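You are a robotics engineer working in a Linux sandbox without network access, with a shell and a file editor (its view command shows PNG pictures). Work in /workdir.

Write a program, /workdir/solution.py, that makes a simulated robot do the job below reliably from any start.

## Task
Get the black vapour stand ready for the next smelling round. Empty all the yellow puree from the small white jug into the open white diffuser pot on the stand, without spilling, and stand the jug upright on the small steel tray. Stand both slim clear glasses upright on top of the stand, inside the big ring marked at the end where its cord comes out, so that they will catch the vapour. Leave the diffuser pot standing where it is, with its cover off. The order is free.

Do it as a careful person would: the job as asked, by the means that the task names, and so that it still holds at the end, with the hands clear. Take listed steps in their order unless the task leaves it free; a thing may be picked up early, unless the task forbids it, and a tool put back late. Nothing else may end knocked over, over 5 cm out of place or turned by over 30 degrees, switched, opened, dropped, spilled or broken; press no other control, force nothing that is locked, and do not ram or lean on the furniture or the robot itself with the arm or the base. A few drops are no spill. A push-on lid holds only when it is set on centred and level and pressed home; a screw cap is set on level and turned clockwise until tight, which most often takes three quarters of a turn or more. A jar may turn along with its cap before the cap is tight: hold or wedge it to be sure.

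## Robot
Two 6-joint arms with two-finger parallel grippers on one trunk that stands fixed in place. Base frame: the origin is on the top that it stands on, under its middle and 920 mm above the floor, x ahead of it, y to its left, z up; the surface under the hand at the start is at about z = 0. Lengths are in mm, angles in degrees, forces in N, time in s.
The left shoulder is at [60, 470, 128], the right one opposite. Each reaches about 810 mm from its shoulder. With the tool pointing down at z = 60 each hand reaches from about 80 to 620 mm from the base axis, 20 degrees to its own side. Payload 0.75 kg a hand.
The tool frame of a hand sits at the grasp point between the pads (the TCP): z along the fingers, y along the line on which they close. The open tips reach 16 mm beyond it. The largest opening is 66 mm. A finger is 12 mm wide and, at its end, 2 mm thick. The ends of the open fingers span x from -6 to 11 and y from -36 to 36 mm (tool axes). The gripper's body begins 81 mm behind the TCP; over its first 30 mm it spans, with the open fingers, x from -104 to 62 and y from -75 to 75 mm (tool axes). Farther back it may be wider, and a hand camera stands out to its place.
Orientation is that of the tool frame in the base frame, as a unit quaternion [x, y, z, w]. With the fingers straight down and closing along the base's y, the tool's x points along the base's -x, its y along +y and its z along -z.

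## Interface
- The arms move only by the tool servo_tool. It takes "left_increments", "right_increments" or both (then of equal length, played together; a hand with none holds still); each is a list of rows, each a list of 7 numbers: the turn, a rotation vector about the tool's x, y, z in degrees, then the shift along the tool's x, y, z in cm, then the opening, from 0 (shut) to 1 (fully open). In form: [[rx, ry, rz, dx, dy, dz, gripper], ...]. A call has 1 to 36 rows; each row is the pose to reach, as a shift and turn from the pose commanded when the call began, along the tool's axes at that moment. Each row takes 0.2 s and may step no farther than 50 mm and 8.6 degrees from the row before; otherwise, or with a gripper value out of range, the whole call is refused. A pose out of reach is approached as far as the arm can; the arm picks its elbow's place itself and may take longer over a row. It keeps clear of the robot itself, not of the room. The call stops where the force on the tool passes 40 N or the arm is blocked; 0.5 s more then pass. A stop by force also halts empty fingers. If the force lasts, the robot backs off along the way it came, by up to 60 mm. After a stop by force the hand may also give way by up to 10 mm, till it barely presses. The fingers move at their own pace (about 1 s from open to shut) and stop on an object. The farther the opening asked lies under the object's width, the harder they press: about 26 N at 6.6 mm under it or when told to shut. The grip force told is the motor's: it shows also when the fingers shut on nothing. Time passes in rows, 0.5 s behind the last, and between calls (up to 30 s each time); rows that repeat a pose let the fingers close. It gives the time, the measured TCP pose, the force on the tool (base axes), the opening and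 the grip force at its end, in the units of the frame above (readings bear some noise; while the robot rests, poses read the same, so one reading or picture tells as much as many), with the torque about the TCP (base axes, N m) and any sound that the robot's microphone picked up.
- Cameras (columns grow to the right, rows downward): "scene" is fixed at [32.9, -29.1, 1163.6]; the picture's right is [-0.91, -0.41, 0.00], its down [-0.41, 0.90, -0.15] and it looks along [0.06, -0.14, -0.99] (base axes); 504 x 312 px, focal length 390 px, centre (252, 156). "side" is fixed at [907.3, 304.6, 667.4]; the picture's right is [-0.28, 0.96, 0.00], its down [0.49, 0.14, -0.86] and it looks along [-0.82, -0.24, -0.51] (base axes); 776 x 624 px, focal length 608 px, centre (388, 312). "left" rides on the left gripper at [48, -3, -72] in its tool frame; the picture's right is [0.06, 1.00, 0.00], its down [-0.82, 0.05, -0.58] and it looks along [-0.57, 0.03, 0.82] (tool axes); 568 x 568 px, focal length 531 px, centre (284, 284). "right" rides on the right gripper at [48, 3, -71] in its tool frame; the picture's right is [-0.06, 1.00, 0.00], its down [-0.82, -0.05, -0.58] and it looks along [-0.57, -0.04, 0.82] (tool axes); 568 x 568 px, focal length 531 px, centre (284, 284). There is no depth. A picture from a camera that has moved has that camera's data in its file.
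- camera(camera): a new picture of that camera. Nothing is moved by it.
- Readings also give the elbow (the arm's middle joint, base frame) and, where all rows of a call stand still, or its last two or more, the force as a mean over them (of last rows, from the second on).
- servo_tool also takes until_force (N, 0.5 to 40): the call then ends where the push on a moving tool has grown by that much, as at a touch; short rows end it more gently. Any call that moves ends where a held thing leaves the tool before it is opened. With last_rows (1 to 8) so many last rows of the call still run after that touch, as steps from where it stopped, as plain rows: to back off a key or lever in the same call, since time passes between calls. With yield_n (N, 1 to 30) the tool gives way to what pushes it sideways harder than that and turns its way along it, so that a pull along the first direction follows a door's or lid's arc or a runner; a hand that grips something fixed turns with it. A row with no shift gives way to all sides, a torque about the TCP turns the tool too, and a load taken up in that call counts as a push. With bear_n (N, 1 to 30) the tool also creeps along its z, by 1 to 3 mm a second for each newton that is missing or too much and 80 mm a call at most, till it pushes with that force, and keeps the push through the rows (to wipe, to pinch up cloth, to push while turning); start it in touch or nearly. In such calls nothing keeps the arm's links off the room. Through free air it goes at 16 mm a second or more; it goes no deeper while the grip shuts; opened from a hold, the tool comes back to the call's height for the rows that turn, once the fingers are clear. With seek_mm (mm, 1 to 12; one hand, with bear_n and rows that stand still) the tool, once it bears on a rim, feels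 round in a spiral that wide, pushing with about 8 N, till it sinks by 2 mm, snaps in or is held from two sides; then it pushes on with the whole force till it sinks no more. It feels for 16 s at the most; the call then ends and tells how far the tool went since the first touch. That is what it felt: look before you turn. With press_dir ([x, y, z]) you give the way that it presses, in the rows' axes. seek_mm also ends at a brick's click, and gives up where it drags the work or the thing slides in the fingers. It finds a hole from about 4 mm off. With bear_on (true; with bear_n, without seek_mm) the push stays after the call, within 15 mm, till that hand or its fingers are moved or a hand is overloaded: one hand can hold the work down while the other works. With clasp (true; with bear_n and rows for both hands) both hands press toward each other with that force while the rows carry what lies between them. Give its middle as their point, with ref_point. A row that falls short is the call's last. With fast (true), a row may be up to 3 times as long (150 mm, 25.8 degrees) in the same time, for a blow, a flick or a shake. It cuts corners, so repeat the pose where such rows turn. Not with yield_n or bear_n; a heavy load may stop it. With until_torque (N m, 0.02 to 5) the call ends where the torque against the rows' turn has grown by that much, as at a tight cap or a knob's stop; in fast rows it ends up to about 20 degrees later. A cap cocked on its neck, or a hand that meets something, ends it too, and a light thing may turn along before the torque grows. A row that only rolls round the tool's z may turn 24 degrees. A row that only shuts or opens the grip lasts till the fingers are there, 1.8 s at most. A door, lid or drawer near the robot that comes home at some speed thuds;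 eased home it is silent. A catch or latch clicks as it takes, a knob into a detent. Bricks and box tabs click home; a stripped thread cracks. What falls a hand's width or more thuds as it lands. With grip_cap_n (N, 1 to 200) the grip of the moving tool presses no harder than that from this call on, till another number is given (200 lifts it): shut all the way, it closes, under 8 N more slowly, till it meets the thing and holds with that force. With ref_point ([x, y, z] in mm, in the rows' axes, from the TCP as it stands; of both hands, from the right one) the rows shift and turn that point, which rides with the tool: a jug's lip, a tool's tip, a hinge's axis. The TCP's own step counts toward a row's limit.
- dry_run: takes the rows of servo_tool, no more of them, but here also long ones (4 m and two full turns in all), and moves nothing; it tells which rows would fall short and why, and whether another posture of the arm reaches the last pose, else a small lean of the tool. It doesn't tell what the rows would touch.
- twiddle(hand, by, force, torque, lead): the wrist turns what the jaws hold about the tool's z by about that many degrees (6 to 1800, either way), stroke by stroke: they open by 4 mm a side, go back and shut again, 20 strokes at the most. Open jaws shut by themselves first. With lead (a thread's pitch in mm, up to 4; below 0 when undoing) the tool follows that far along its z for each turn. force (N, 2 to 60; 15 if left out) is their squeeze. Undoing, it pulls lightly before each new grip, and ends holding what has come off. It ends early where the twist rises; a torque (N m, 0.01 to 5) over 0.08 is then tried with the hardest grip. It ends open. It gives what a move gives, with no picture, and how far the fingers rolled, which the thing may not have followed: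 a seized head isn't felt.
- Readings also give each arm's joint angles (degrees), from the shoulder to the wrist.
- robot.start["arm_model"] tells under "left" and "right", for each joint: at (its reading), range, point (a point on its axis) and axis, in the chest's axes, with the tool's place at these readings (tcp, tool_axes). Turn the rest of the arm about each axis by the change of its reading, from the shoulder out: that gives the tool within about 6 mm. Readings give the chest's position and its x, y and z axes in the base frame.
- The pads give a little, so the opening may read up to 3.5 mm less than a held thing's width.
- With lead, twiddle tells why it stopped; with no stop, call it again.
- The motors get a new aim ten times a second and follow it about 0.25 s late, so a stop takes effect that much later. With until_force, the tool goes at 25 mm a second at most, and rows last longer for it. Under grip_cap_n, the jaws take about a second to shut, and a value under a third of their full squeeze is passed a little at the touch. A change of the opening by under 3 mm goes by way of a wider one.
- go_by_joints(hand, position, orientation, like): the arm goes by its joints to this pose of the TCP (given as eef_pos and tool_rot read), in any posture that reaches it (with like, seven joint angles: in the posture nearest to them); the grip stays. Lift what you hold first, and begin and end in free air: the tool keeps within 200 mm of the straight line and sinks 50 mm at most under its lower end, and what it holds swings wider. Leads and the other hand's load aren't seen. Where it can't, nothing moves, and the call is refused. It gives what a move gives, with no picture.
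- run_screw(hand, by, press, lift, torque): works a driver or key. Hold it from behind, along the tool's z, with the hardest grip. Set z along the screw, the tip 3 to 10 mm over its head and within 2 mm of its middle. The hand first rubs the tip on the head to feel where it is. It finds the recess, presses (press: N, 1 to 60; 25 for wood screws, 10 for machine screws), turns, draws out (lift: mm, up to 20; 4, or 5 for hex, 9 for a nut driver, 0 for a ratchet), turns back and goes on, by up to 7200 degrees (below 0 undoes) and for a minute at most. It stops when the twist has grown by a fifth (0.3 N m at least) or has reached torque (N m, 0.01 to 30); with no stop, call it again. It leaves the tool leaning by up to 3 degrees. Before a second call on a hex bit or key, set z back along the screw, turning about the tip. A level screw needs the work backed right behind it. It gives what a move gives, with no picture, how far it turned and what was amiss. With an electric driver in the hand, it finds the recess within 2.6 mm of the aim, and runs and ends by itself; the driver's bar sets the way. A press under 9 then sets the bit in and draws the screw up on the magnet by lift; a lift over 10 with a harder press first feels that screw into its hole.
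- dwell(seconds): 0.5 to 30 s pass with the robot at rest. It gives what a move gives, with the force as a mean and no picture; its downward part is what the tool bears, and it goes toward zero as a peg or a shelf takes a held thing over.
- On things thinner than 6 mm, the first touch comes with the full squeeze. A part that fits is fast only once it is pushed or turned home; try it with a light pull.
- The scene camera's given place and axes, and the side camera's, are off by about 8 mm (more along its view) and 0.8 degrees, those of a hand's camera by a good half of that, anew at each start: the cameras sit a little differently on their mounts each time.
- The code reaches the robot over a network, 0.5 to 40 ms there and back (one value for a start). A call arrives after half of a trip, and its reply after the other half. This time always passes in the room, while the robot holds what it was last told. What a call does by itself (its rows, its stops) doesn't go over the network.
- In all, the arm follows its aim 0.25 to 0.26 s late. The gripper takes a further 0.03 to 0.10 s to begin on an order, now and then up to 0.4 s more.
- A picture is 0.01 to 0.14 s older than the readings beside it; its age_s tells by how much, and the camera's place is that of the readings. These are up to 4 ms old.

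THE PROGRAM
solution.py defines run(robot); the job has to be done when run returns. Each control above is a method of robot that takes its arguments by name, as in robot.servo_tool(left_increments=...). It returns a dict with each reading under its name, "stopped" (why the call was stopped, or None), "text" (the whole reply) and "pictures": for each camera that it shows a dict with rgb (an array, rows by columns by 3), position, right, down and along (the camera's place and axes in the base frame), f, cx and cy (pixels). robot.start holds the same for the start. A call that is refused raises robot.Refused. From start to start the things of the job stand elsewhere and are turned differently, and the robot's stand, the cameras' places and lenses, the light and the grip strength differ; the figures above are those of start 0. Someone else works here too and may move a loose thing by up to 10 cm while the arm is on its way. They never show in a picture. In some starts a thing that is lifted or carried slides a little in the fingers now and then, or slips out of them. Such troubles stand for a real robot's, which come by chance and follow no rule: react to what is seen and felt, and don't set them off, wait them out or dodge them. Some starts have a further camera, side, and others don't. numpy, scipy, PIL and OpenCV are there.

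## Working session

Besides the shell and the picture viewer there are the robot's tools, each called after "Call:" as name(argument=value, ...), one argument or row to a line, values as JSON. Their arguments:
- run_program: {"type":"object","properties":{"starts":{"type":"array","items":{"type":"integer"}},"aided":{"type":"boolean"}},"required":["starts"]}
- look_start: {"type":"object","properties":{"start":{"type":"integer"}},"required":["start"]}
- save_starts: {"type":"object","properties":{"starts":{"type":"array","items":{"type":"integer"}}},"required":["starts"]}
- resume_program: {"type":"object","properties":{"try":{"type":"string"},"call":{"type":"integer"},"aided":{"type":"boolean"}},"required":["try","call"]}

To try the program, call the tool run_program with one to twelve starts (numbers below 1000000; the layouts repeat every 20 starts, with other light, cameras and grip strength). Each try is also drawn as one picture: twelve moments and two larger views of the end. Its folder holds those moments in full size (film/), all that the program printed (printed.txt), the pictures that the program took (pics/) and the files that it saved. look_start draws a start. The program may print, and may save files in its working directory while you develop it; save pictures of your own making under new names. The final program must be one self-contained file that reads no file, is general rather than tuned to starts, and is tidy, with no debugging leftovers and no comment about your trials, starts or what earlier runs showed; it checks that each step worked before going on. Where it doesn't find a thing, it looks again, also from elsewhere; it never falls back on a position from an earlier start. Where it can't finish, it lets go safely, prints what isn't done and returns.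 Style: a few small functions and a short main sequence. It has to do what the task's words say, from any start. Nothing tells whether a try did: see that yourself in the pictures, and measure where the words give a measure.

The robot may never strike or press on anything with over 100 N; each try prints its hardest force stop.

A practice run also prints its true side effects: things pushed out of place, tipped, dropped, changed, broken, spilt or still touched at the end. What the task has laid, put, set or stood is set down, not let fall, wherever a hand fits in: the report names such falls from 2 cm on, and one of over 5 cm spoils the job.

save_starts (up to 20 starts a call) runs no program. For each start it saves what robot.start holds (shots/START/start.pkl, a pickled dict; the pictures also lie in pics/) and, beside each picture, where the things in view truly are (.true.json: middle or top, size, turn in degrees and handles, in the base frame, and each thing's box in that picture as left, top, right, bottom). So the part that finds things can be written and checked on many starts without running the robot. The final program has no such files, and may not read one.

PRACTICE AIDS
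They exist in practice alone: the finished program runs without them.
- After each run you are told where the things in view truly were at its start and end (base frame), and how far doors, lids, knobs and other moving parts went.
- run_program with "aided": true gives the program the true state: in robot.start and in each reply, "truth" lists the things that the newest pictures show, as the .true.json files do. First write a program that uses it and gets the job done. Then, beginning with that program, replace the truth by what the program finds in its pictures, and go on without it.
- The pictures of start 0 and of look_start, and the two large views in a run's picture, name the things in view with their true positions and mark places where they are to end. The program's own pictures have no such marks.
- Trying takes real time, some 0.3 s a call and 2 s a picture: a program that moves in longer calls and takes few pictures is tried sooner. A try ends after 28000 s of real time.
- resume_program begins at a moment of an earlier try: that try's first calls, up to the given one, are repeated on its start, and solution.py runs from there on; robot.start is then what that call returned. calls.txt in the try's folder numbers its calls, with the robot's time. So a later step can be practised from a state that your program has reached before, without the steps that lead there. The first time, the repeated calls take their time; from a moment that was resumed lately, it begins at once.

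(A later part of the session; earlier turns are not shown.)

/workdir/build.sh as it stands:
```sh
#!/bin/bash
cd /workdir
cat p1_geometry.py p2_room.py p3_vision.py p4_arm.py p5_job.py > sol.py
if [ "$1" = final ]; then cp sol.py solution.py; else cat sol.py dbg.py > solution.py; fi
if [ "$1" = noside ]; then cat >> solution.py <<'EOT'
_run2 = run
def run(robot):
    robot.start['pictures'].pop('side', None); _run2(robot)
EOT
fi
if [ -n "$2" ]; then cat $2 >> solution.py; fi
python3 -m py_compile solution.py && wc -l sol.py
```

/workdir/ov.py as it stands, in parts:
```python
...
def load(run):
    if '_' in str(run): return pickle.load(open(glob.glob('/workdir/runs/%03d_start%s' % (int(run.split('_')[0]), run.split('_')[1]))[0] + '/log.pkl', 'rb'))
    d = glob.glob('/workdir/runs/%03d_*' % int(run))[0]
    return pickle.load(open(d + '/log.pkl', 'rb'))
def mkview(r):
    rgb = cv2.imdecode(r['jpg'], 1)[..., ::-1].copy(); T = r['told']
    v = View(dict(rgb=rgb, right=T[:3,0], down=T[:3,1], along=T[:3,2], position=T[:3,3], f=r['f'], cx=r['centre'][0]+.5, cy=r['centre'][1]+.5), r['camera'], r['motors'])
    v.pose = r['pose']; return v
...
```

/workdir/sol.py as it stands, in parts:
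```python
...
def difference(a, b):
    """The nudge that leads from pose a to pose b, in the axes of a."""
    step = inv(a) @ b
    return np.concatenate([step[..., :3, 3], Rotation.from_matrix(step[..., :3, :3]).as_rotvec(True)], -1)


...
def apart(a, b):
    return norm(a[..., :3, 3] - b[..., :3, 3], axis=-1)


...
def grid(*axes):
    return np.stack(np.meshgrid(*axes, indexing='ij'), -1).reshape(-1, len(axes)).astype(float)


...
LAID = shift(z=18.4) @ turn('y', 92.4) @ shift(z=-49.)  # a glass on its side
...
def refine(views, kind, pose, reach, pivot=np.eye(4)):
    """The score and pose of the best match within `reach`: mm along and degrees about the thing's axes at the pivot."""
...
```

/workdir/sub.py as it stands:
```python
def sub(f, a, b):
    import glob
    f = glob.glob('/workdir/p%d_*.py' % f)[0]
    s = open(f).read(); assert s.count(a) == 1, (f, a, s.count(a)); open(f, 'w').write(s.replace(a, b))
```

```bash
cd /workdir && cat ov.py && cat lg.sh && cat dbg.py && python3 ov.py 17_47 54 57 60 63
```

```text
"""overlay: python3 ov.py RUN n n n ... -> v/ov.png"""
import sys, pickle, glob, cv2, numpy as np
exec(open('/workdir/sol.py').read())
def load(run):
    if '_' in str(run): return pickle.load(open(glob.glob('/workdir/runs/%03d_start%s' % (int(run.split('_')[0]), run.split('_')[1]))[0] + '/log.pkl', 'rb'))
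    d = glob.glob('/workdir/runs/%03d_*' % int(run))[0]
    return pickle.load(open(d + '/log.pkl', 'rb'))
def mkview(r):
    rgb = cv2.imdecode(r['jpg'], 1)[..., ::-1].copy(); T = r['told']
    v = View(dict(rgb=rgb, right=T[:3,0], down=T[:3,1], along=T[:3,2], position=T[:3,3], f=r['f'], cx=r['centre'][0]+.5, cy=r['centre'][1]+.5), r['camera'], r['motors'])
    v.pose = r['pose']; return v
def _ig(view,tool,w):
    finger = np.vstack([(36, 46, -50), *FINGER, (-24.4, 37.4, -65), (0, 90, -65)]) + (0, w / 2 - 33, 0)
    for side in (-1, 1): view.ignore(apply(tool, finger * (1, side, 1)))
View.ignore_fingers=_ig
def draw(im, v, kind, pose, col=(0,0,255), s=1):
    for sort, w, _, pts in LOOKS[kind]:
        rel = inv(v.pose) @ pose
        if (apply(rel, pts[0][:, :3])[:,2] < 20).any(): continue
        for u in v.trace(rel, pts)[0]:
            if np.abs(u).max() < 5000: cv2.circle(im, (int((u[0]+.5)*s*16), int((u[1]+.5)*s*16)), 20, col, -1, cv2.LINE_AA, 4)
def bright(rgb, g=.65):
    return np.ascontiguousarray((255*(rgb[..., ::-1]/255.)**g).astype(np.uint8))
def sheet(ims, cols=3, size=568):
    ims = [cv2.resize(i, (size, int(i.shape[0]*size/i.shape[1]))) for i in ims]
    ims = [np.pad(i, ((0, size-i.shape[0]), (0,0), (0,0))) for i in ims]
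    cols = min(cols, len(ims))
    while len(ims) % cols: ims.append(0*ims[0])
    return np.vstack([np.hstack(ims[k:k+cols]) for k in range(0, len(ims), cols)])
if __name__ == '__main__':
    L = load(sys.argv[1]); ims = []
    for n in map(int, sys.argv[2:]):
        r = L['views'][n]; v = mkview(r); im = bright(v.rgb)
        held = [h[0] for h in r['held']]
        for name, pose in r['things'].items():
            if kind_of(name) in LOOKS and name not in held:
                draw(im, v, kind_of(name) if pose[2,2]>.5 or 'glass' not in name else 'lying glass', pose)
                if name == 'jug': draw(im, v, 'handle', pose, (0,255,0))
        for name, grip, tool in r['held']:
            draw(im, v, kind_of(name), tool @ inv(grip), (255,0,255))
            if name == 'jug': draw(im, v, 'handle', tool @ inv(grip), (0,255,0))
        cv2.putText(im, '%s %d' % (r['camera'], n), (5, 20), 0, .7, (0,255,255), 2); ims.append(im)
    cv2.imwrite('/workdir/v/ov.png', sheet(ims, 3 if len(ims) != 4 else 2, 568 if len(ims) <= 6 else 420))
#!/bin/bash
# lg.sh RUN START [from-pattern] [to-pattern]
f=/workdir/runs/$(printf %03d $1)_start$2/printed.txt
sed -E 's/ +/ /g' $f | awk -v a="${3:-.}" -v b="${4:-NEVERMATCH}" '$0~a{p=1} p&&$0~b{exit} p' | grep -v -E "${X:-slide|settle|travel|> seek|> sight|> glance|jaws}|^\.$|====" | cut -c1-${W:-150} | head -${N:-120}


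# ================= development tracing (not part of the final program)
import time as _time, pickle as _pickle, functools as _ft, traceback as _tb, os as _os
np.set_printoptions(precision=1, suppress=True, linewidth=220)
_S = {'cell': None, 'views': [], 'depth': 0, 't0': _time.time(), 'truth': {}, 'n': 0}
def _say(*a): print('%5.0f %4.0f #%d' % (_S['cell'].reading['time'] if _S['cell'] else 0, _time.time() - _S['t0'], _S['n']), ' ' * _S['depth'], *a)
def _p(T): return '(%.1f %.1f %.1f y%.0f t%.1f)' % (*T[:3, 3], np.degrees(np.arctan2(T[1, 0], T[0, 0])), np.degrees(np.arccos(min(1, T[2, 2]))))
def _f(a):
    if isinstance(a, np.ndarray): return _p(a) if a.shape == (4, 4) else str(a) if a.size <= 12 else 'arr%d' % len(a)
    if isinstance(a, Arm): return a.hand
    if isinstance(a, View): return '%s@%d' % (a.camera, a.number)
    if isinstance(a, (list, tuple)): return '[' + ' '.join(_f(x) for x in a[:3]) + ']'
    if isinstance(a, (float, np.floating)): return '%.2f' % a
    if isinstance(a, dict): return ' '.join('%s=%s' % (k, _f(v)) for k, v in a.items())
    return '' if isinstance(a, Cell) else str(a)
def _trace(owner, name, enter=False, after=None, quiet_inside=False):
    get = (lambda: owner[name]) if isinstance(owner, dict) else (lambda: getattr(owner, name))
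    try: f = get()
    except (KeyError, AttributeError): return
    @_ft.wraps(f)
    def g(*a, **k):
        if _S.get('quiet'): return f(*a, **k)
        if enter: _say('>', name, *map(_f, a))
        _S['depth'] += enter; _S['quiet'] = quiet_inside
        try: r = f(*a, **k)
        except Trouble as e:
            if enter: _say('!', name, e)
            raise
        finally: _S['depth'] -= enter; _S['quiet'] = False
        if after: _say(name, after(r, *a))
        elif not enter: _say(name, *map(_f, a), '->', _f(r))
        return r
    owner.__setitem__(name, g) if isinstance(owner, dict) else setattr(owner, name, g)
_G = globals()
for _n in 'take_bearings find seek glance grasp lift set_down let_go turn_jug take_jug pour serve_jug serve_glass put sight move_glass'.split(): _trace(_G, _n, True)
_trace(_G, 'search', quiet_inside=True); _trace(_G, 'refine'); _trace(_G, 'calibrate', quiet_inside=True, after=lambda r, *a: _f(r[0]) + ' ' + _f(r[1]))
_trace(Arm, 'go_along', after=lambda r, a, q: 'travel %s %d %s at %s' % (a.hand, len(q), q[-1], a.pose()[:3, 3]))
_trace(Arm, 'settle', after=lambda r, a, p, *x: 'err %s bias %s' % (difference(a.pose(), p), a.bias))
_trace(Arm, 'jaws', after=lambda r, a, o: 'w %s f %s' % (a.read('grip_width'), a.read('grasp_force')))
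_trace(Arm, 'slide', after=lambda r, a, p, *x: 'to %s err %s F %s w %s' % (p[:3, 3], a.pose()[:3, 3] - p[:3, 3], a.read('wrist_force'), a.read('grip_width')))
_trace(_G, 'is_full', after=lambda r, *a: str(r))
_trace(_G, 'feel', after=lambda r, a: 'grip %s thing %s' % (difference(np.eye(4), a.grip)[:3], _p(a.pose() @ inv(a.grip))))
def _truth(r):
    for t in r.get('truth') or []:
        if t['name'] in ('milk jug', 'aroma glass', 'mist diffuser', 'catch tray'):
            key = (t['name'], tuple(t.get('centre', t.get('top'))), t.get('yaw'), t.get('tilt'))
            if key not in _S['truth']:
                _S['truth'][key] = 1; _say('   TRUTH', *key)
_init, _call, _view = Cell.__init__, Cell.call, Cell.view
def _i(self, robot):
    _init(self, robot); _S['cell'] = self
    camera = robot.camera
    class R:
        def __getattr__(s, n): return getattr(robot, n)
        def camera(s, **k): r = camera(**k); _S['n'] += 1; _truth(r); return r
    self.robot = R()
def _c(self, control, **k):
    try: r = _call(self, control, **k); _S['n'] += 1
    except Trouble as e: _say('TEXT', e, k.get('like'), [a.motors() for a in self.arms]); raise
    if r: _say('STOPPED', r, '|', self.reading['left_wrist_force'], self.reading['right_wrist_force'])
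    for l in self.reading['text'].split('\n'):
        if any(w in l.lower() for w in ('sound', 'hear', 'thud', 'short')): _say('TEXT', l[:200])
    return r
def _v(self, camera, motors=None):
    v = _view(self, camera, motors); v.number = len(_S['views'])
    _S['views'].append(dict(camera=camera, motors=motors, told=v.told, pose=v.pose, f=v.f, centre=v.centre, jpg=cv2.imencode('.png', v.rgb[..., ::-1])[1], things=dict(self.things),
                            held=[(a.held, a.grip, a.pose()) for a in self.arms if a.held]))
    return v
Cell.__init__, Cell.call, Cell.view = _i, _c, _v
_run = run
def run(robot):
    try: _run(robot)
    except Exception: print(_tb.format_exc()[-900:])
    _say('END', _f(_S['cell'].things)); print('=' * 2600)
    _pickle.dump(dict(views=_S['views'], errors=_S['cell'].errors, things=_S['cell'].things), open('log.pkl', 'wb'))
```

View /workdir/v/ov.png

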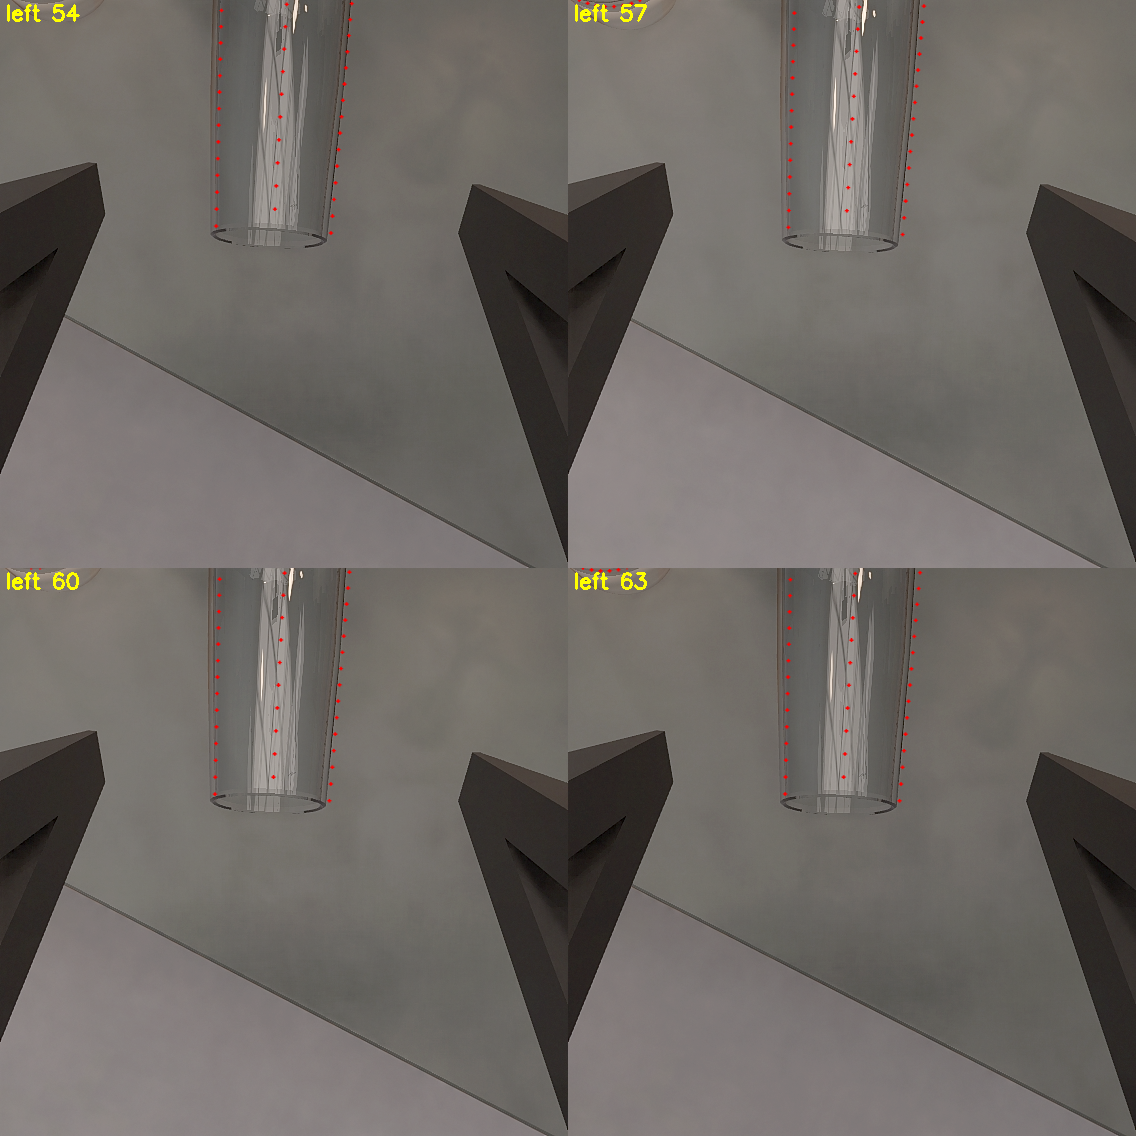

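```bash
cd /workdir && X='slide|settle|travel|> seek|> glance|jaws|search' W=170 N=140 ./lg.sh 17 47 'serve_glass' | tail -120
```

```text
(no output)
```

```bash
cd /workdir && python3 - <<'E'
from sub import sub
sub(5, "look, reach, pivot = 'lying glass', (6, 12, 0, 0, 0, 6), inv(LAID)", "look, reach, pivot = 'lying glass', (0, 12, 0, 0, 0, 6), inv(LAID)")
E
./build.sh
cat > t27.py <<'E'
from ov import *
L = load('17_47')
for n in (54,57,60,63):
    r = L['views'][n]; v = mkview(r)
    for name, pose in r['things'].items():
        if 'glass' in name and pose[2,2]<.5:
            s, seen = refine([v], 'lying glass', pose, (0,12,0,0,0,6), inv(LAID))
            print(n, name, round(float(s),2), difference(pose, seen).round(1), apart(seen,pose).round(1))
E
OMP_NUM_THREADS=1 python3 t27.py; ls runs | tail -5; cat brief.sh
```

```text
1286 sol.py
54 first glass 0.37 [-0.   0.6  0.   0.4  0.   0. ] 0.6
57 first glass 0.37 [-0.  -2.9  0.  -1.7  0.  -0.1] 2.9
60 first glass 0.37 [-0.  -3.5  0.  -2.4  0.  -0.1] 3.5
63 first glass 0.35 [-0.  -3.5  0.  -2.4 -0.  -0.1] 3.5
017_start45
017_start47
017_start50
017_start53
017_start56
#!/bin/bash
# brief.sh RUN : troubles and events of all starts of a run
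for d in /workdir/runs/$(printf %03d $1)_start*; do echo "== $(basename $d)"; sed -E 's/ +/ /g' $d/printed.txt | grep -E "^(empty|stand|find|get|All|Not|Trace)|STOPPED|TEXT|> turn_jug|Error" | cut -c1-170 | uniq -c | head -${N:-14}; done
```

```bash
cd /workdir && for f in p1_geometry p2_room p3_vision p4_arm p5_job; do cp $f.py old/${f}_v12.py; done; ./build.sh final && python3 -m pyflakes solution.py; grep -n -E "open\(|pickle|truth|print\(" solution.py
```

```text
1286 sol.py
1275:            print(f'{goal}: {trouble}')
1286:    print('Not done: ' + '; '.join(undone) if undone else 'All done.')
python3.13: No module named pyflakes
```

Call:
run_program(
  starts=[100,101,102,103,104,105],
)

```text
start 100: the simulator could not run this start; take another

start 101: the simulator could not run this start; take another

start 102: the simulator could not run this start; take another

start 103: the simulator could not run this start; take another

start 104: the simulator could not run this start; take another

start 105: the simulator could not run this start; take another
```

```bash
cd /workdir; ls -la runs | tail -8; df -h /workdir /tmp | cat; du -sh runs; free -m
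```

```text
drwxr-xr-x  4 agent agent 4096 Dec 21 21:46 017_start47
drwxr-xr-x  4 agent agent 4096 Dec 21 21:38 017_start50
drwxr-xr-x  4 agent agent 4096 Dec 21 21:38 017_start53
drwxr-xr-x  4 agent agent 4096 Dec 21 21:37 017_start56
drwxr-xr-x  4 agent agent 4096 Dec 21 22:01 018_start100
drwxr-xr-x  4 agent agent 4096 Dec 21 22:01 018_start101
drwxr-xr-x  4 agent agent 4096 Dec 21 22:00 018_start103
drwxr-xr-x  4 agent agent 4096 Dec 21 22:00 018_start105
Filesystem      Size  Used Avail Use% Mounted on
/dev/vda        252G  3.4G   78G   5% /
/dev/vda        252G  3.4G   78G   5% /
1.7G	runs
               total        used        free      shared  buff/cache   available
Mem:            3987         323        3592          13         293        3663
Swap:              0           0           0
```

Call:
run_program(
  starts=[106],
)

```text
start 106: the program ran to its end; ended at 384 s after 300 calls; force stops 0; side effects: none; picture: runs/019_start106/film.png
truly, at the start (base frame, mm): milk jug middle [135.0, -265.0, 50.0], turned -97.0 degrees; mist diffuser middle [295.0, -41.0, 114.0], turned 112.0 degrees; catch tray top [260.0, -260.0, 4.0], turned -90.0 degrees; aroma glass middle [149.0, -74.0, 49.0], turned 101.0 degrees; aroma glass middle [133.0, 128.0, 49.0], turned -111.0 degrees; pencil middle [280.0, 575.0, 4.0], turned -2.0 degrees; diffuser cover middle [480.0, 280.0, 52.0], turned -90.0 degrees; grinder catch tray middle [260.0, -260.0, 7.0], turned -90.0 degrees; black tasting cup middle [585.0, 456.0, 50.0], turned -90.0 degrees; judge 3 score sheet middle [321.0, 725.0, 3.0]; judge 3 clipboard middle [330.0, 725.0, 7.0], turned -89.0 degrees; pear juice test tube middle [592.0, 337.0, 54.0], turned -92.0 degrees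; water test tube middle [591.0, 309.0, 54.0], turned -92.0 degrees; first mist switch middle [187.0, 180.0, 30.0], turned to -0.0 degrees (shut 0.0, open 50.0); cherry juice test tube middle [615.0, 336.0, 54.0], turned -92.0 degrees; judge 3 clipboard clip middle [450.0, 727.0, 8.0], turned to 1.2 degrees (shut 0.0, open 34.0)
truly, at the end (base frame, mm): milk jug middle [254.0, -246.0, 54.0], turned 109.0 degrees; mist diffuser middle [295.0, -41.0, 114.0], turned 112.0 degrees; catch tray top [260.0, -260.0, 4.0], turned -90.0 degrees; aroma glass middle [223.0, -18.0, 124.0], turned 113.0 degrees; second vapour ring top [296.0, -27.0, 75.0], turned -90.0 degrees; aroma glass middle [269.0, 43.0, 124.0], turned -139.0 degrees; black photo camera middle [275.0, -618.0, 56.0], turned -165.0 degrees; pencil middle [280.0, 575.0, 4.0], turned -2.0 degrees; diffuser cover middle [480.0, 280.0, 52.0], turned -90.0 degrees; grinder catch tray middle [260.0, -260.0, 7.0], turned -90.0 degrees; black tasting cup middle [585.0, 456.0, 50.0], turned -90.0 degrees; judge 3 score sheet middle [321.0, 725.0, 3.0]; judge 3 clipboard middle [330.0, 725.0, 7.0], turned -89.0 degrees; pear juice test tube middle [592.0, 337.0, 54.0], turned -92.0 degrees; black vapour stand cord middle [456.0, -536.0, -48.0]; pear juice test tube middle [607.0, -546.0, 54.0], turned -91.0 degrees
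truly, parts that move: first mist switch turns from 0 (shut) to 50 (open) degrees: -0 at the start, -0 to -0 on the way, -0 at the end; judge 3 clipboard clip turns from 0 (shut) to 34 (open) degrees: 1.2 at the start, 1.2 to 1.2 on the way, 1.2 at the end; second mist switch turns from 0 (shut) to 50 (open) degrees: -0 at the start, -0 to -0 on the way, -0 at the end
All done.
```

```bash
cd /workdir; for d in runs/018_start* runs/019*; do echo "== $d"; ls -la --time-style=full-iso $d | tail -n +4; ls $d/pics | wc -l; tail -3 $d/calls.txt 2>/dev/null | cut -c1-200; cat $d/printed.txt 2>/dev/null | tail -5; done; dmesg 2>/dev/null | tail -5
```

```text
== runs/018_start100
drwxr-xr-x  2 agent agent  4096 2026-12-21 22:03:23.154047761 +0000 .link
drwxr-xr-x  2 agent agent  4096 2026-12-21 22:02:55.938707061 +0000 pics
-rw-r--r--  1 agent agent     0 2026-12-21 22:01:23.532153561 +0000 printed.txt
-rw-r--r--  1 agent agent 62908 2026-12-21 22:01:22.829563612 +0000 solution.py
14
== runs/018_start101
drwxr-xr-x  2 agent agent  4096 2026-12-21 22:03:23.499830875 +0000 .link
drwxr-xr-x  2 agent agent  4096 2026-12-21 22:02:56.091196105 +0000 pics
-rw-r--r--  1 agent agent     0 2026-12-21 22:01:25.796616236 +0000 printed.txt
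-rw-r--r--  1 agent agent 62908 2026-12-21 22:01:25.045939660 +0000 solution.py
14
== runs/018_start103
drwxr-xr-x  2 agent agent  4096 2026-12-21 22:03:25.161104839 +0000 .link
drwxr-xr-x  2 agent agent  4096 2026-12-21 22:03:04.923995078 +0000 pics
-rw-r--r--  1 agent agent     0 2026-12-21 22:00:08.248294824 +0000 printed.txt
-rw-r--r--  1 agent agent 62908 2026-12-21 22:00:07.305279834 +0000 solution.py
16
== runs/018_start105
drwxr-xr-x  2 agent agent  4096 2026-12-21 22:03:22.973145212 +0000 .link
drwxr-xr-x  2 agent agent  4096 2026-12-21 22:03:22.894996212 +0000 pics
-rw-r--r--  1 agent agent     0 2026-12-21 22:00:59.061055571 +0000 printed.txt
-rw-r--r--  1 agent agent 62908 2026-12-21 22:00:57.607169262 +0000 solution.py
16
== runs/019_start106
-rw-r--r--  1 agent agent    6670 1970-01-01 00:00:00.000000000 +0000 calls.txt
drwxr-xr-x  2 agent agent    4096 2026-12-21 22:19:34.889979750 +0000 film
-rw-r--r--  1 agent agent 1382697 1970-01-01 00:00:00.000000000 +0000 film.png
drwxr-xr-x  2 agent agent    4096 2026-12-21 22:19:09.700888092 +0000 pics
-rw-r--r--  1 agent agent      10 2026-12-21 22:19:13.313979750 +0000 printed.txt
-rw-r--r--  1 agent agent   62908 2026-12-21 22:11:38.542961494 +0000 solution.py
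146
297 382.3 s go_by_joints
298 383.7 s go_by_joints
299 384.4 s go_by_joints
All done.
```

View /workdir/runs/019_start106/film.png

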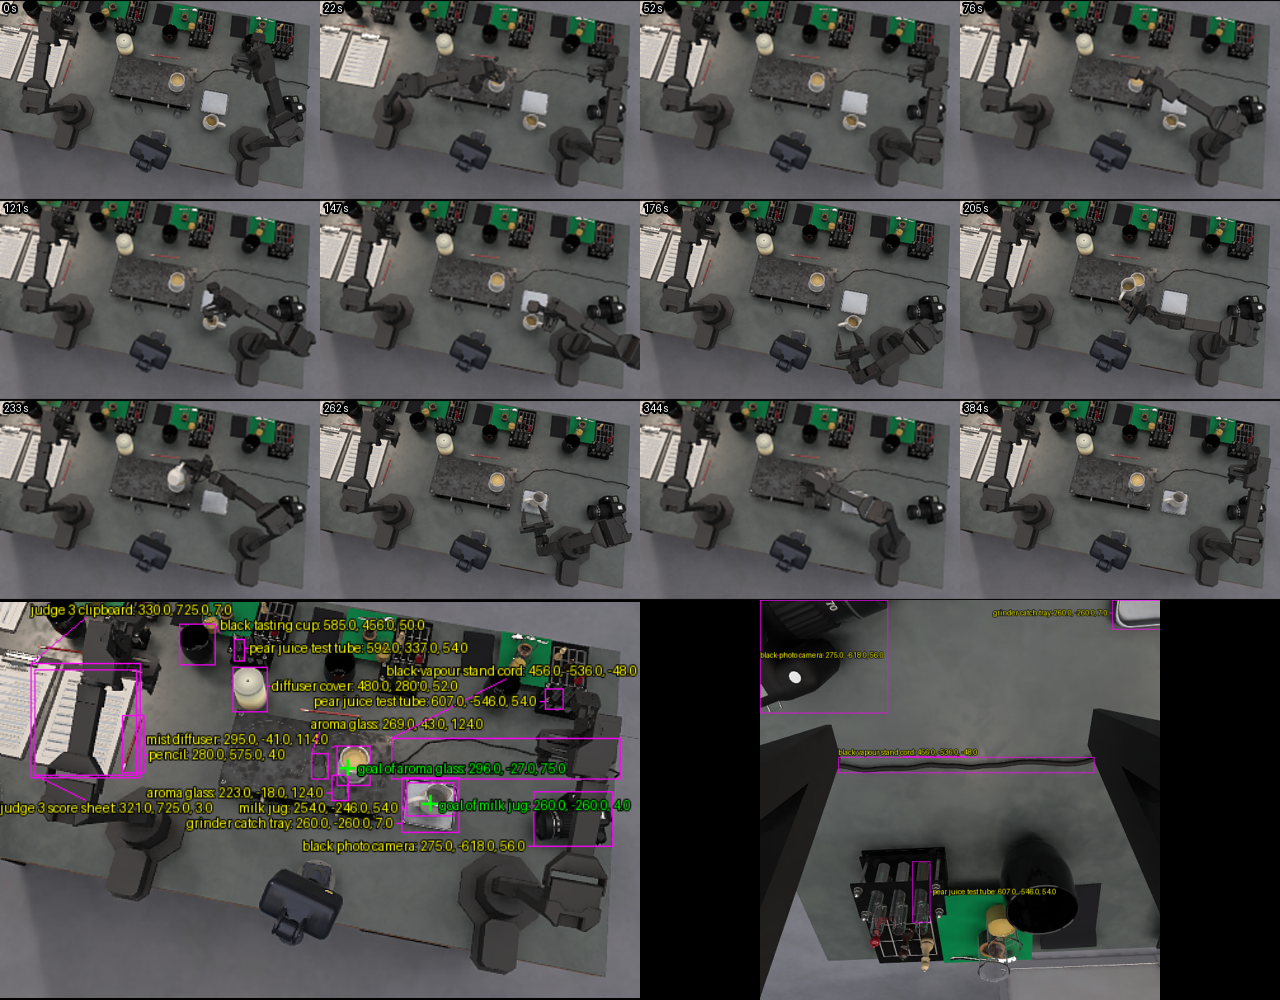

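```bash
cd /workdir && ls runs/019_start106/pics | tail -8; python3 - <<'E'
import json,glob
for f in glob.glob('shots/6/**/*.true.json', recursive=True)+glob.glob('pics/*6*/*.true.json'):
    for t in json.load(open(f)):
        if 'ring' in t['name'] or 'glass' in t['name'] or 'diffuser' in t['name']: print(f, t)
    break
E
python3 - <<'E'
import cv2,glob,numpy as np
fs=sorted(glob.glob('/workdir/runs/019_start106/pics/*.png'))
fs=[f for f in fs if 'left' in f or 'right' in f][-2:]
print(fs)
ims=[(255*(cv2.imread(f)/255.)**.6).astype(np.uint8) for f in fs]
cv2.imwrite('/workdir/v/a.png',np.hstack(ims))
E
```

```text
313_side.json
313_side.png
318_right.json
318_right.png
323_left.json
323_left.png
328_right.json
328_right.png
['/workdir/runs/019_start106/pics/323_left.png', '/workdir/runs/019_start106/pics/328_right.png']Traceback (most recent call last):
  File "<stdin>", line 4, in <module>
TypeError: string indices must be integers, not 'str'
```

View /workdir/v/a.png

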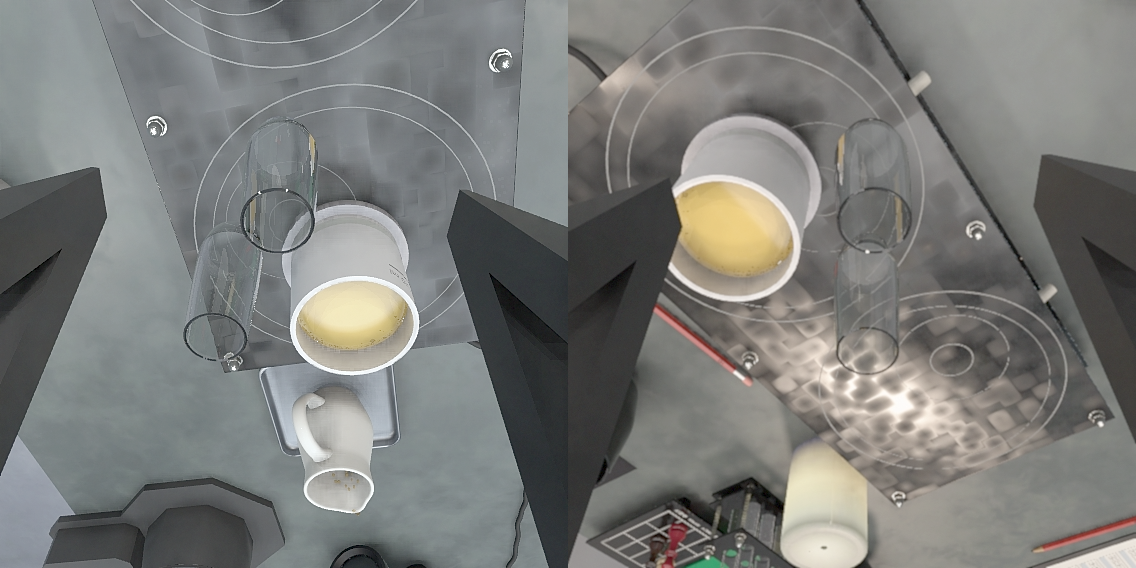

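```bash
cd /workdir && ls shots/6 shots/6/* | head -30; python3 - <<'E'
import json,glob,numpy as np
for s in range(20):
    T={}
    for f in glob.glob(f'shots/{s}/**/*.true.json', recursive=True):
        d=json.load(open(f)); d=d if isinstance(d,list) else d.get('things',d.get('truth'))
        for t in d: T.setdefault(t['name'],t)
    r=T.get('second vapour ring'); p=T['mist diffuser']
    if s==0: print(r, p, [k for k in T if 'ring' in k])
    if r:
        rp=np.array(r.get('top',r.get('centre')))[:2]; pp=np.array(p['centre'])[:2]
        print(s, np.linalg.norm(rp-pp).round(1), (pp-rp).round(0), r.get('yaw'))
E
cat fake.py | head -70
```

```text
shots/6/start.pkl

shots/6:
pics
start.pkl

shots/6/pics:
000_left.json
000_left.png
000_left.true.json
000_right.json
000_right.png
000_right.true.json
000_scene.json
000_scene.png
000_scene.true.json
000_side.json
000_side.png
000_side.true.json
{'name': 'second vapour ring', 'top': [296.0, -77.0, 75.0], 'size': [200.0, 200.0], 'yaw': -90.0} {'name': 'mist diffuser', 'centre': [252.0, -87.0, 114.0], 'size': [84.0, 84.0, 78.0], 'yaw': -13.0, 'tilt': 0, 'foot_top_z': [75.0, 153.0], 'box': [233, 344, 291, 417]} ['second vapour ring']
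0 45.1 [-44. -10.] -90.0
1 52.3 [-37. -37.] -90.0
2 45.9 [  9. -45.] -90.0
3 72.3 [-47. -55.] -90.0
4 84.9 [ 60. -60.] -90.0
5 80.2 [ 6. 80.] -90.0
6 14.0 [ -1. -14.] -90.0
7 69.4 [46. 52.] 90.0
8 56.6 [-33.  46.] -90.0
9 35.9 [-8. 35.] -90.0
10 7.0 [ 0. -7.] -90.0
11 76.3 [-7. 76.] -90.0
12 54.7 [-52.  17.] -90.0
13 61.6 [-42.  45.] -90.0
14 33.8 [-11. -32.] -90.0
15 52.9 [49. 20.] -90.0
16 66.6 [31. 59.] -90.0
17 32.8 [32. -7.] -90.0
18 33.0 [ -1. -33.] -90.0
19 79.1 [-13.  78.] -90.0
"""Kinematic stand-in for planning tests."""
import sys,time,sol
from sol import *
from dev import start
from lay import layout
np.set_printoptions(precision=0,suppress=True,linewidth=200)
class Fake:
    class Refused(Exception): pass
    def __init__(s,n):
        s.start=dict(start(n)); s.r=dict(s.start); s.calls=0; s.q={h:np.delete(s.r[h+'_joint angles'],2) for h in SHOULDER}; s.path=0
    def put(s,h,q):
        s.path+=np.abs(q-s.q[h]).max(); s.q[h]=q; T=forward(h,q); s.r=dict(s.r); s.calls+=1
        s.r.update({h+'_joint angles':np.insert(q,2,0),h+'_eef_pos':T[:3,3],h+'_tool_rot':Rotation.from_matrix(T[:3,:3]).as_quat(),'stopped':None}); return s.r
    def go_by_joints(s,hand,position,orientation,like): return s.put(hand,np.delete(like,2))
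    def dwell(s,seconds): return s.r
    def servo_tool(s,**k):
        h=[h for h in SHOULDER if h+'_increments' in k][0]; rows=np.array(k[h+'_increments']); T=forward(h,s.q[h])@nudge(np.c_[rows[:,3:6]*10,rows[:,:3]])
        q=inverse(h,T,np.sign(s.q[h][4]))
        if not ((q>LOWEST)&(q<HIGHEST)).all(): print('   LIMIT',q[[0,-1]])
        return s.put(h,q[-1])
def setup(n,jitter=0):
    r=Fake(n%40); c=Cell(r); o=layout(n%40); c.margin=25; rng=np.random.default_rng(n)
    c.things.update({'stand':o['stand'],'pot':o['pot'],'tray':o['tray'],'jug':o['jug'],'first glass':o['glass1'],'second glass':o['glass2']})
    if jitter:
        name=['jug','first glass','second glass','tray','jug'][(n//20)%5]
        for _ in range(100):
            a=rng.uniform(0,7); P=shift(np.cos(a)*jitter,np.sin(a)*jitter)@c.things[name]
            pts=apply(P,np.array({'jug':[(0,0,5),(-40,0,50)],'tray':[(0,0,5)],'glass':[(0,0,5)]}[kind_of(name)],float))
            if to_things(pts,c.without(name)).min()>{'jug':50,'tray':95,'glass':35}[kind_of(name)] and apply(inv(o['stand']),pts)[0,1]>-330: c.things[name]=P; break
    return r,c
log=[]
sol.check_hold=lambda a:None; sol.feel=lambda a:None; sol.sight=lambda a,n,p,g:p; sol.is_full=lambda *a:True; sol.holds=lambda a:True; sol.glance=lambda *a:False; sol.find=lambda *a:None; sol.refine=lambda v,k,p,*a:(1,p); Arm.view=lambda s:None
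def _down(arm,place): arm.errand=arm.held,place@arm.grip; arm.slide(place@arm.grip); log.append('put r%.0f t%.0f'%(apart(place,arm.cell.things['stand']@RING),np.degrees(np.arccos(place[2,2].clip(-1,1)))))
sol.set_down=_down
_g=sol.grasp
def _grasp(arm,name,place,grip,above): _g(arm,name,place,grip,above); log.append('| %s %s p%.0f c%.0f'%(arm.hand[0],name[:3],np.degrees(np.arcsin(-grip[2,2])),arm.room(arm.joints()[None],66*OPENING[kind_of(name)],without=[name])[0]))
sol.grasp=_grasp
def lay_down(c,n):
    rng=np.random.default_rng(n); name=GLASSES[n%2]
    for _ in range(200):
        P=shift(*rng.normal(0,50,2))@c.things[name]@turn('z',rng.uniform(0,360))
        if to_things(apply(P,np.array([(-40,0,18),(0,0,18),(40,0,18.)])),c.without(name)).min()>19: c.things[name]=P@LAID; return name
if __name__=='__main__' and sys.argv[-1]=='lying':
  for n in eval(sys.argv[1]):
    r,c=setup(n%40,0); log.clear(); t0=time.time(); c.things['jug']=shift(*c.things['tray'][:2,3],4); name=lay_down(c,n)
    log.append('%s y%.0f '%((c.things[name]@inv(LAID))[:2,3],heading(c.things[name]@inv(LAID)))+'gap %.0f'%(to_things(apply(c.things[name],upright(10,49,90.)),c.without(name)).min()-19))
    try:
        for k in range(5):
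            if serve_glass(c,name): break
        else: log.append('NOT DONE')
    except Trouble as e: log.append('TROUBLE %s'%e)
    print(n,*log,'%.0fs'%(time.time()-t0))
elif __name__=='__main__':
  for n in eval(sys.argv[1]):
    r,c=setup(n%40,0) if len(sys.argv)<3 else setup(n,float(sys.argv[2])); log.clear(); t0=time.time()
    try:
        serve_jug(c)
        for g in('first glass','second glass'): serve_glass(c,g)
        for a in c.arms: a.travel(PARKED)
    except Trouble as e: log.append('TROUBLE %s'%e)
    print(n,*log,'calls',r.calls,'%.0fs'%(time.time()-t0))
```

```bash
cd /workdir && export OMP_NUM_THREADS=1 && python3 - <<'E'
from sub import sub
sub(5, "grid((0, 30, 50, 62, 72), range(0, 360, 20)).T", "grid((0, 30, 48, 56, 63, 71), range(0, 360, 20)).T")
sub(5, "dislike = (radius - 50).clip(0) / 4 + (25 - gap).clip(0) / 3", "dislike = np.interp(radius, (48, 63, 71), (0, 4, 15)) + (25 - gap).clip(0) / 3")
E
./build.sh final; (python3 fake.py 'range(0,10)' > /tmp/f1.txt &  python3 fake.py 'range(10,20)' > /tmp/f2.txt; wait); cat /tmp/f1.txt /tmp/f2.txt | cut -c1-220
```

```text
1286 sol.py
0 | r jug p90 c71 | r jug p23 c23 put r234 t0 | r fir p90 c20 put r48 t0 | l sec p60 c43 put r56 t0 calls 96 9s
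1 | r jug p16 c26 put r373 t0 | l fir p90 c24 put r48 t0 | l sec p75 c55 put r56 t0 calls 87 6s
2 | r jug p23 c36 put r261 t0 | l fir p90 c29 put r48 t0 | l sec p90 c55 put r56 t0 calls 76 5s
3 | r jug p90 c71 | r jug p16 c26 put r281 t0 | l fir p90 c23 put r48 t0 | l sec p90 c55 put r48 t0 calls 90 11s
4 | r jug p16 c23 put r236 t0 | l fir p90 c8 put r48 t0 | l sec p90 c36 put r48 t0 calls 77 12s
5 | r jug p23 c36 put r303 t0 | l fir p90 c29 put r48 t0 | l sec p90 c22 put r48 t0 calls 77 6s
6 | r jug p38 c18 put r246 t0 | r fir p60 c20 put r63 t0 | l sec p90 c24 put r63 t0 calls 83 5s
7 | l jug p90 c35 | l jug p30 c22 put r300 t0 | l fir p90 c44 put r48 t0 | l sec p90 c24 put r30 t0 calls 98 9s
8 | r jug p90 c71 | r jug p23 c36 put r258 t0 | l fir p90 c36 put r48 t0 | l sec p90 c55 put r48 t0 calls 94 7s
9 | r jug p90 c54 | r jug p16 c26 put r289 t0 | r fir p75 c23 put r48 t0 | l sec p90 c23 put r63 t0 calls 90 6s
10 | r jug p90 c62 | r jug p16 c26 put r246 t0 | l fir p90 c20 put r63 t0 | l sec p90 c46 put r71 t0 calls 94 8s
11 | r jug p16 c26 put r262 t0 | l fir p90 c21 put r48 t0 | l sec p75 c16 put r48 t0 calls 79 7s
12 | r jug p30 c33 put r315 t0 | l fir p90 c23 put r48 t0 | l sec p90 c21 put r48 t0 calls 76 6s
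13 | r jug p90 c30 | r jug p23 c27 put r348 t0 | r fir p90 c30 put r48 t0 | r sec p90 c20 put r48 t0 calls 96 7s
14 | r jug p16 c26 put r269 t0 | l fir p90 c22 put r48 t0 | l sec p90 c52 put r63 t0 calls 80 4s
15 | r jug p16 c26 put r272 t0 | l fir p90 c17 put r48 t0 | l sec p75 c42 put r48 t0 calls 75 5s
16 | r jug p23 c29 put r246 t0 | l fir p90 c23 put r48 t0 | l sec p90 c28 put r48 t0 calls 77 5s
17 | r jug p30 c45 put r210 t0 | l fir p90 c23 put r48 t0 | l sec p90 c22 put r63 t0 calls 72 5s
18 | r jug p23 c36 put r343 t0 | l fir p90 c29 put r48 t0 | l sec p90 c55 put r63 t0 calls 73 4s
19 | r jug p16 c26 put r295 t0 | r fir p90 c28 put r63 t0 | l sec p90 c26 put r48 t0 calls 90 6s
```

Call:
run_program(
  starts=[110,126,107,108],
)

```text
start 110: the program ran to its end; ended at 374 s after 291 calls; force stops 0; side effects: none; picture: runs/020_start110/film.png
truly, at the start (base frame, mm): milk jug middle [94.0, -262.0, 50.0], turned 176.0 degrees; mist diffuser middle [296.0, 16.0, 114.0], turned 76.0 degrees; catch tray top [260.0, -210.0, 4.0], turned -90.0 degrees; aroma glass middle [139.0, 3.0, 49.0], turned 151.0 degrees; second vapour ring top [296.0, 23.0, 75.0], turned -90.0 degrees; aroma glass middle [27.0, 174.0, 49.0], turned -105.0 degrees; black photo camera middle [275.0, -568.0, 56.0], turned -165.0 degrees; diffuser cover middle [480.0, 330.0, 52.0], turned -90.0 degrees; pencil middle [280.0, 625.0, 4.0], turned -2.0 degrees; black tasting cup middle [585.0, 506.0, 50.0], turned -90.0 degrees; black vapour stand cord middle [456.0, -486.0, -48.0]; pear juice test tube middle [592.0, 387.0, 54.0], turned -92.0 degrees; pear juice test tube middle [607.0, -496.0, 54.0], turned -91.0 degrees; water test tube middle [591.0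, 359.0, 54.0], turned -92.0 degrees; grinder catch tray middle [260.0, -210.0, 7.0], turned -90.0 degrees; water test tube middle [607.0, -524.0, 54.0], turned -91.0 degrees
truly, at the end (base frame, mm): milk jug middle [254.0, -195.0, 54.0], turned 110.0 degrees; mist diffuser middle [296.0, 16.0, 114.0], turned 76.0 degrees; catch tray top [260.0, -210.0, 4.0], turned -90.0 degrees; aroma glass middle [227.0, 38.0, 124.0], turned 161.0 degrees; aroma glass middle [295.0, 86.0, 124.0], turned -93.0 degrees; black photo camera middle [275.0, -568.0, 56.0], turned -165.0 degrees; diffuser cover middle [480.0, 330.0, 52.0], turned -90.0 degrees; pencil middle [280.0, 625.0, 4.0], turned -2.0 degrees; black tasting cup middle [585.0, 506.0, 50.0], turned -90.0 degrees; pear juice test tube middle [592.0, 387.0, 54.0], turned -92.0 degrees; black vapour stand cord middle [456.0, -486.0, -48.0]; pear juice test tube middle [607.0, -496.0, 54.0], turned -91.0 degrees; water test tube middle [591.0, 359.0, 54.0], turned -92.0 degrees; water test tube middle [607.0, -524.0, 54.0], turned -91.0 degrees; water test tube middle [606.0, -551.0, 54.0], turned -91.0 degrees; water test tube middle [590.0, 332.0, 54.0], turned -92.0 degrees
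truly, parts that move: second mist switch turns from 0 (shut) to 50 (open) degrees: -0 at the start, -0 to -0 on the way, -0 at the end; first mist switch turns from 0 (shut) to 50 (open) degrees: -0 at the start, -0 to -0 on the way, -0 at the end
All done.

start 126: the program ran to its end; ended at 1739 s after 1591 calls; force stops 0; side effects: milk jug tipped; milk jug was dropped, not set down; picture: runs/020_start126/film.png
truly, at the start (base frame, mm): milk jug middle [135.0, -265.0, 50.0], turned -97.0 degrees; mist diffuser middle [295.0, -41.0, 114.0], turned 112.0 degrees; catch tray top [260.0, -260.0, 4.0], turned -90.0 degrees; aroma glass middle [149.0, -74.0, 49.0], turned 101.0 degrees; second vapour ring top [296.0, -27.0, 75.0], turned -90.0 degrees; aroma glass middle [133.0, 128.0, 49.0], turned -111.0 degrees; pencil middle [280.0, 575.0, 4.0], turned -2.0 degrees; diffuser cover middle [480.0, 280.0, 52.0], turned -90.0 degrees; grinder catch tray middle [260.0, -260.0, 7.0], turned -90.0 degrees; black tasting cup middle [585.0, 456.0, 50.0], turned -90.0 degrees; judge 3 score sheet middle [321.0, 725.0, 3.0]; judge 3 clipboard middle [330.0, 725.0, 7.0], turned -89.0 degrees; pear juice test tube middle [592.0, 337.0, 54.0], turned -92.0 degrees; water test tube middle [591.0, 309.0, 54.0], turned -92.0 degrees; cherry juice test tube middle [615.0, 336.0, 54.0], turned -92.0 degrees; water test tube middle [589.0, 653.0, 54.0], turned -88.0 degrees
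truly, at the end (base frame, mm): milk jug middle [213.0, -45.0, 114.0], turned 102.0 degrees; mist diffuser middle [297.0, -40.0, 114.0], turned 111.0 degrees; catch tray top [260.0, -260.0, 4.0], turned -90.0 degrees; aroma glass middle [354.0, -17.0, 124.0], turned 133.0 degrees; second vapour ring top [296.0, -27.0, 75.0], turned -90.0 degrees; aroma glass middle [275.0, 34.0, 124.0], turned -139.0 degrees; black photo camera middle [275.0, -618.0, 56.0], turned -165.0 degrees; pencil middle [280.0, 575.0, 4.0], turned -2.0 degrees; diffuser cover middle [480.0, 280.0, 52.0], turned -90.0 degrees; grinder catch tray middle [260.0, -260.0, 7.0], turned -90.0 degrees; black tasting cup middle [585.0, 456.0, 50.0], turned -90.0 degrees; pear juice test tube middle [592.0, 337.0, 54.0], turned -92.0 degrees; black vapour stand cord middle [456.0, -536.0, -48.0]; judge 3 score sheet middle [321.0, 725.0, 3.0]; judge 3 clipboard middle [330.0, 725.0, 7.0], turned -89.0 degrees; water test tube middle [591.0, 309.0, 54.0], turned -92.0 degrees
truly, parts that move: second mist switch turns from 0 (shut) to 50 (open) degrees: -0 at the start, -0 to -0 on the way, -0 at the end; first mist switch turns from 0 (shut) to 50 (open) degrees: -0 at the start, -0 to -0 on the way, -0 at the end
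find the things: the pictures of the pot and the jug do not agree
empty the jug and stand it on the tray: the right arm was stopped: stopped (right hand): the held thing left the tool; the commanded pose is now the measured one
empty the jug and stand it on the tray: the jug was not seen
empty the jug and stand it on the tray: the jug was not seen
empty the jug and stand it on the tray: the jug was not seen
empty the jug and stand it on the tray: the jug was not seen
stand the second glass in the ring: the right hand has met something
stand the second glass in the ring: the right hand has met something
stand the second glass in the ring: the right hand has met something
stand the second glass in the ring: the right hand has met something
stand the second glass in the ring: the right hand has met something
empty the jug and stand it on the tray: the jug was not seen
empty the jug and stand it on the tray: the jug was not seen
empty the jug and stand it on the tray: the jug was not seen
empty the jug and stand it on the tray: the jug was not seen
empty the jug and stand it on the tray: the jug was not seen
stand the second glass in the ring: the right hand has met something
Not done: empty the jug and stand it on the tray

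start 107: the program ran to its end; ended at 370 s after 288 calls; force stops 0; side effects: none; picture: runs/020_start107/film.png
truly, at the start (base frame, mm): milk jug middle [43.0, 239.0, 50.0], turned -99.0 degrees; mist diffuser middle [-150.0, 129.0, 114.0], turned 121.0 degrees; catch tray top [-157.0, 366.0, 4.0], turned 169.0 degrees; aroma glass middle [10.0, 135.0, 49.0], turned 140.0 degrees; second vapour ring top [-196.0, 77.0, 75.0], turned 90.0 degrees; aroma glass middle [98.0, 70.0, 49.0], turned -67.0 degrees
truly, at the end (base frame, mm): milk jug middle [-160.0, 349.0, 54.0], turned -101.0 degrees; mist diffuser middle [-150.0, 129.0, 114.0], turned 121.0 degrees; catch tray top [-157.0, 366.0, 4.0], turned 169.0 degrees; aroma glass middle [-184.0, 51.0, 124.0], turned -49.0 degrees; second vapour ring top [-196.0, 77.0, 75.0], turned 90.0 degrees; aroma glass middle [-234.0, 104.0, 124.0], turned -116.0 degrees
truly, parts that move: second mist switch turns from 0 (shut) to 50 (open) degrees: -0 at the start, -0 to -0 on the way, -0 at the end; first mist switch turns from 0 (shut) to 50 (open) degrees: -0 at the start, -0 to -0 on the way, -0 at the end
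All done.

start 108: the program ran to its end; ended at 363 s after 278 calls; force stops 0; side effects: none; picture: runs/020_start108/film.png
truly, at the start (base frame, mm): milk jug middle [86.0, -180.0, 50.0], turned -135.0 degrees; mist diffuser middle [263.0, 169.0, 114.0], turned -152.0 degrees; catch tray top [259.0, -122.0, 4.0], turned -112.0 degrees; aroma glass middle [69.0, 106.0, 49.0], turned -176.0 degrees; second vapour ring top [296.0, 123.0, 75.0], turned -90.0 degrees; aroma glass middle [-3.0, 246.0, 49.0], turned 146.0 degrees; black photo camera middle [275.0, -468.0, 56.0], turned -165.0 degrees; diffuser cover middle [480.0, 430.0, 52.0], turned -90.0 degrees; black vapour stand middle [296.0, 230.0, 43.0], turned -90.0 degrees; water test tube middle [591.0, 459.0, 54.0], turned -92.0 degrees; pear juice test tube middle [592.0, 487.0, 54.0], turned -92.0 degrees; water test tube middle [590.0, 432.0, 54.0], turned -92.0 degrees; water test tube middle [606.0, -451.0, 54.0], turned -91.0 degrees; water test tube middle [607.0, -424.0, 54.0], turned -91.0 degrees; pencil middle [280.0, 725.0, 4.0], turned -2.0 degrees; black vapour stand cord middle [456.0, -386.0, -48.0]
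truly, at the end (base frame, mm): milk jug middle [236.0, -121.0, 54.0], turned -171.0 degrees; mist diffuser middle [263.0, 169.0, 114.0], turned -152.0 degrees; catch tray top [259.0, -122.0, 4.0], turned -112.0 degrees; aroma glass middle [336.0, 99.0, 124.0], turned -107.0 degrees; second vapour ring top [296.0, 123.0, 75.0], turned -90.0 degrees; aroma glass middle [264.0, 86.0, 124.0], turned 157.0 degrees; black photo camera middle [275.0, -468.0, 56.0], turned -165.0 degrees; diffuser cover middle [480.0, 430.0, 52.0], turned -90.0 degrees; black vapour stand middle [296.0, 230.0, 43.0], turned -90.0 degrees; water test tube middle [591.0, 459.0, 54.0], turned -92.0 degrees; water test tube middle [590.0, 432.0, 54.0], turned -92.0 degrees; pear juice test tube middle [592.0, 487.0, 54.0], turned -92.0 degrees; water test tube middle [606.0, -451.0, 54.0], turned -91.0 degrees; water test tube middle [607.0, -424.0, 54.0], turned -91.0 degrees; black vapour stand cord middle [456.0, -386.0, -48.0]; pear juice test tube middle [607.0, -396.0, 54.0], turned -91.0 degrees
truly, parts that move: second mist switch turns from 0 (shut) to 50 (open) degrees: -0 at the start, -0 to -0 on the way, -0 at the end; first mist switch turns from 0 (shut) to 50 (open) degrees: -0 at the start, -0 to -0 on the way, -0 at the end
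All done.
```

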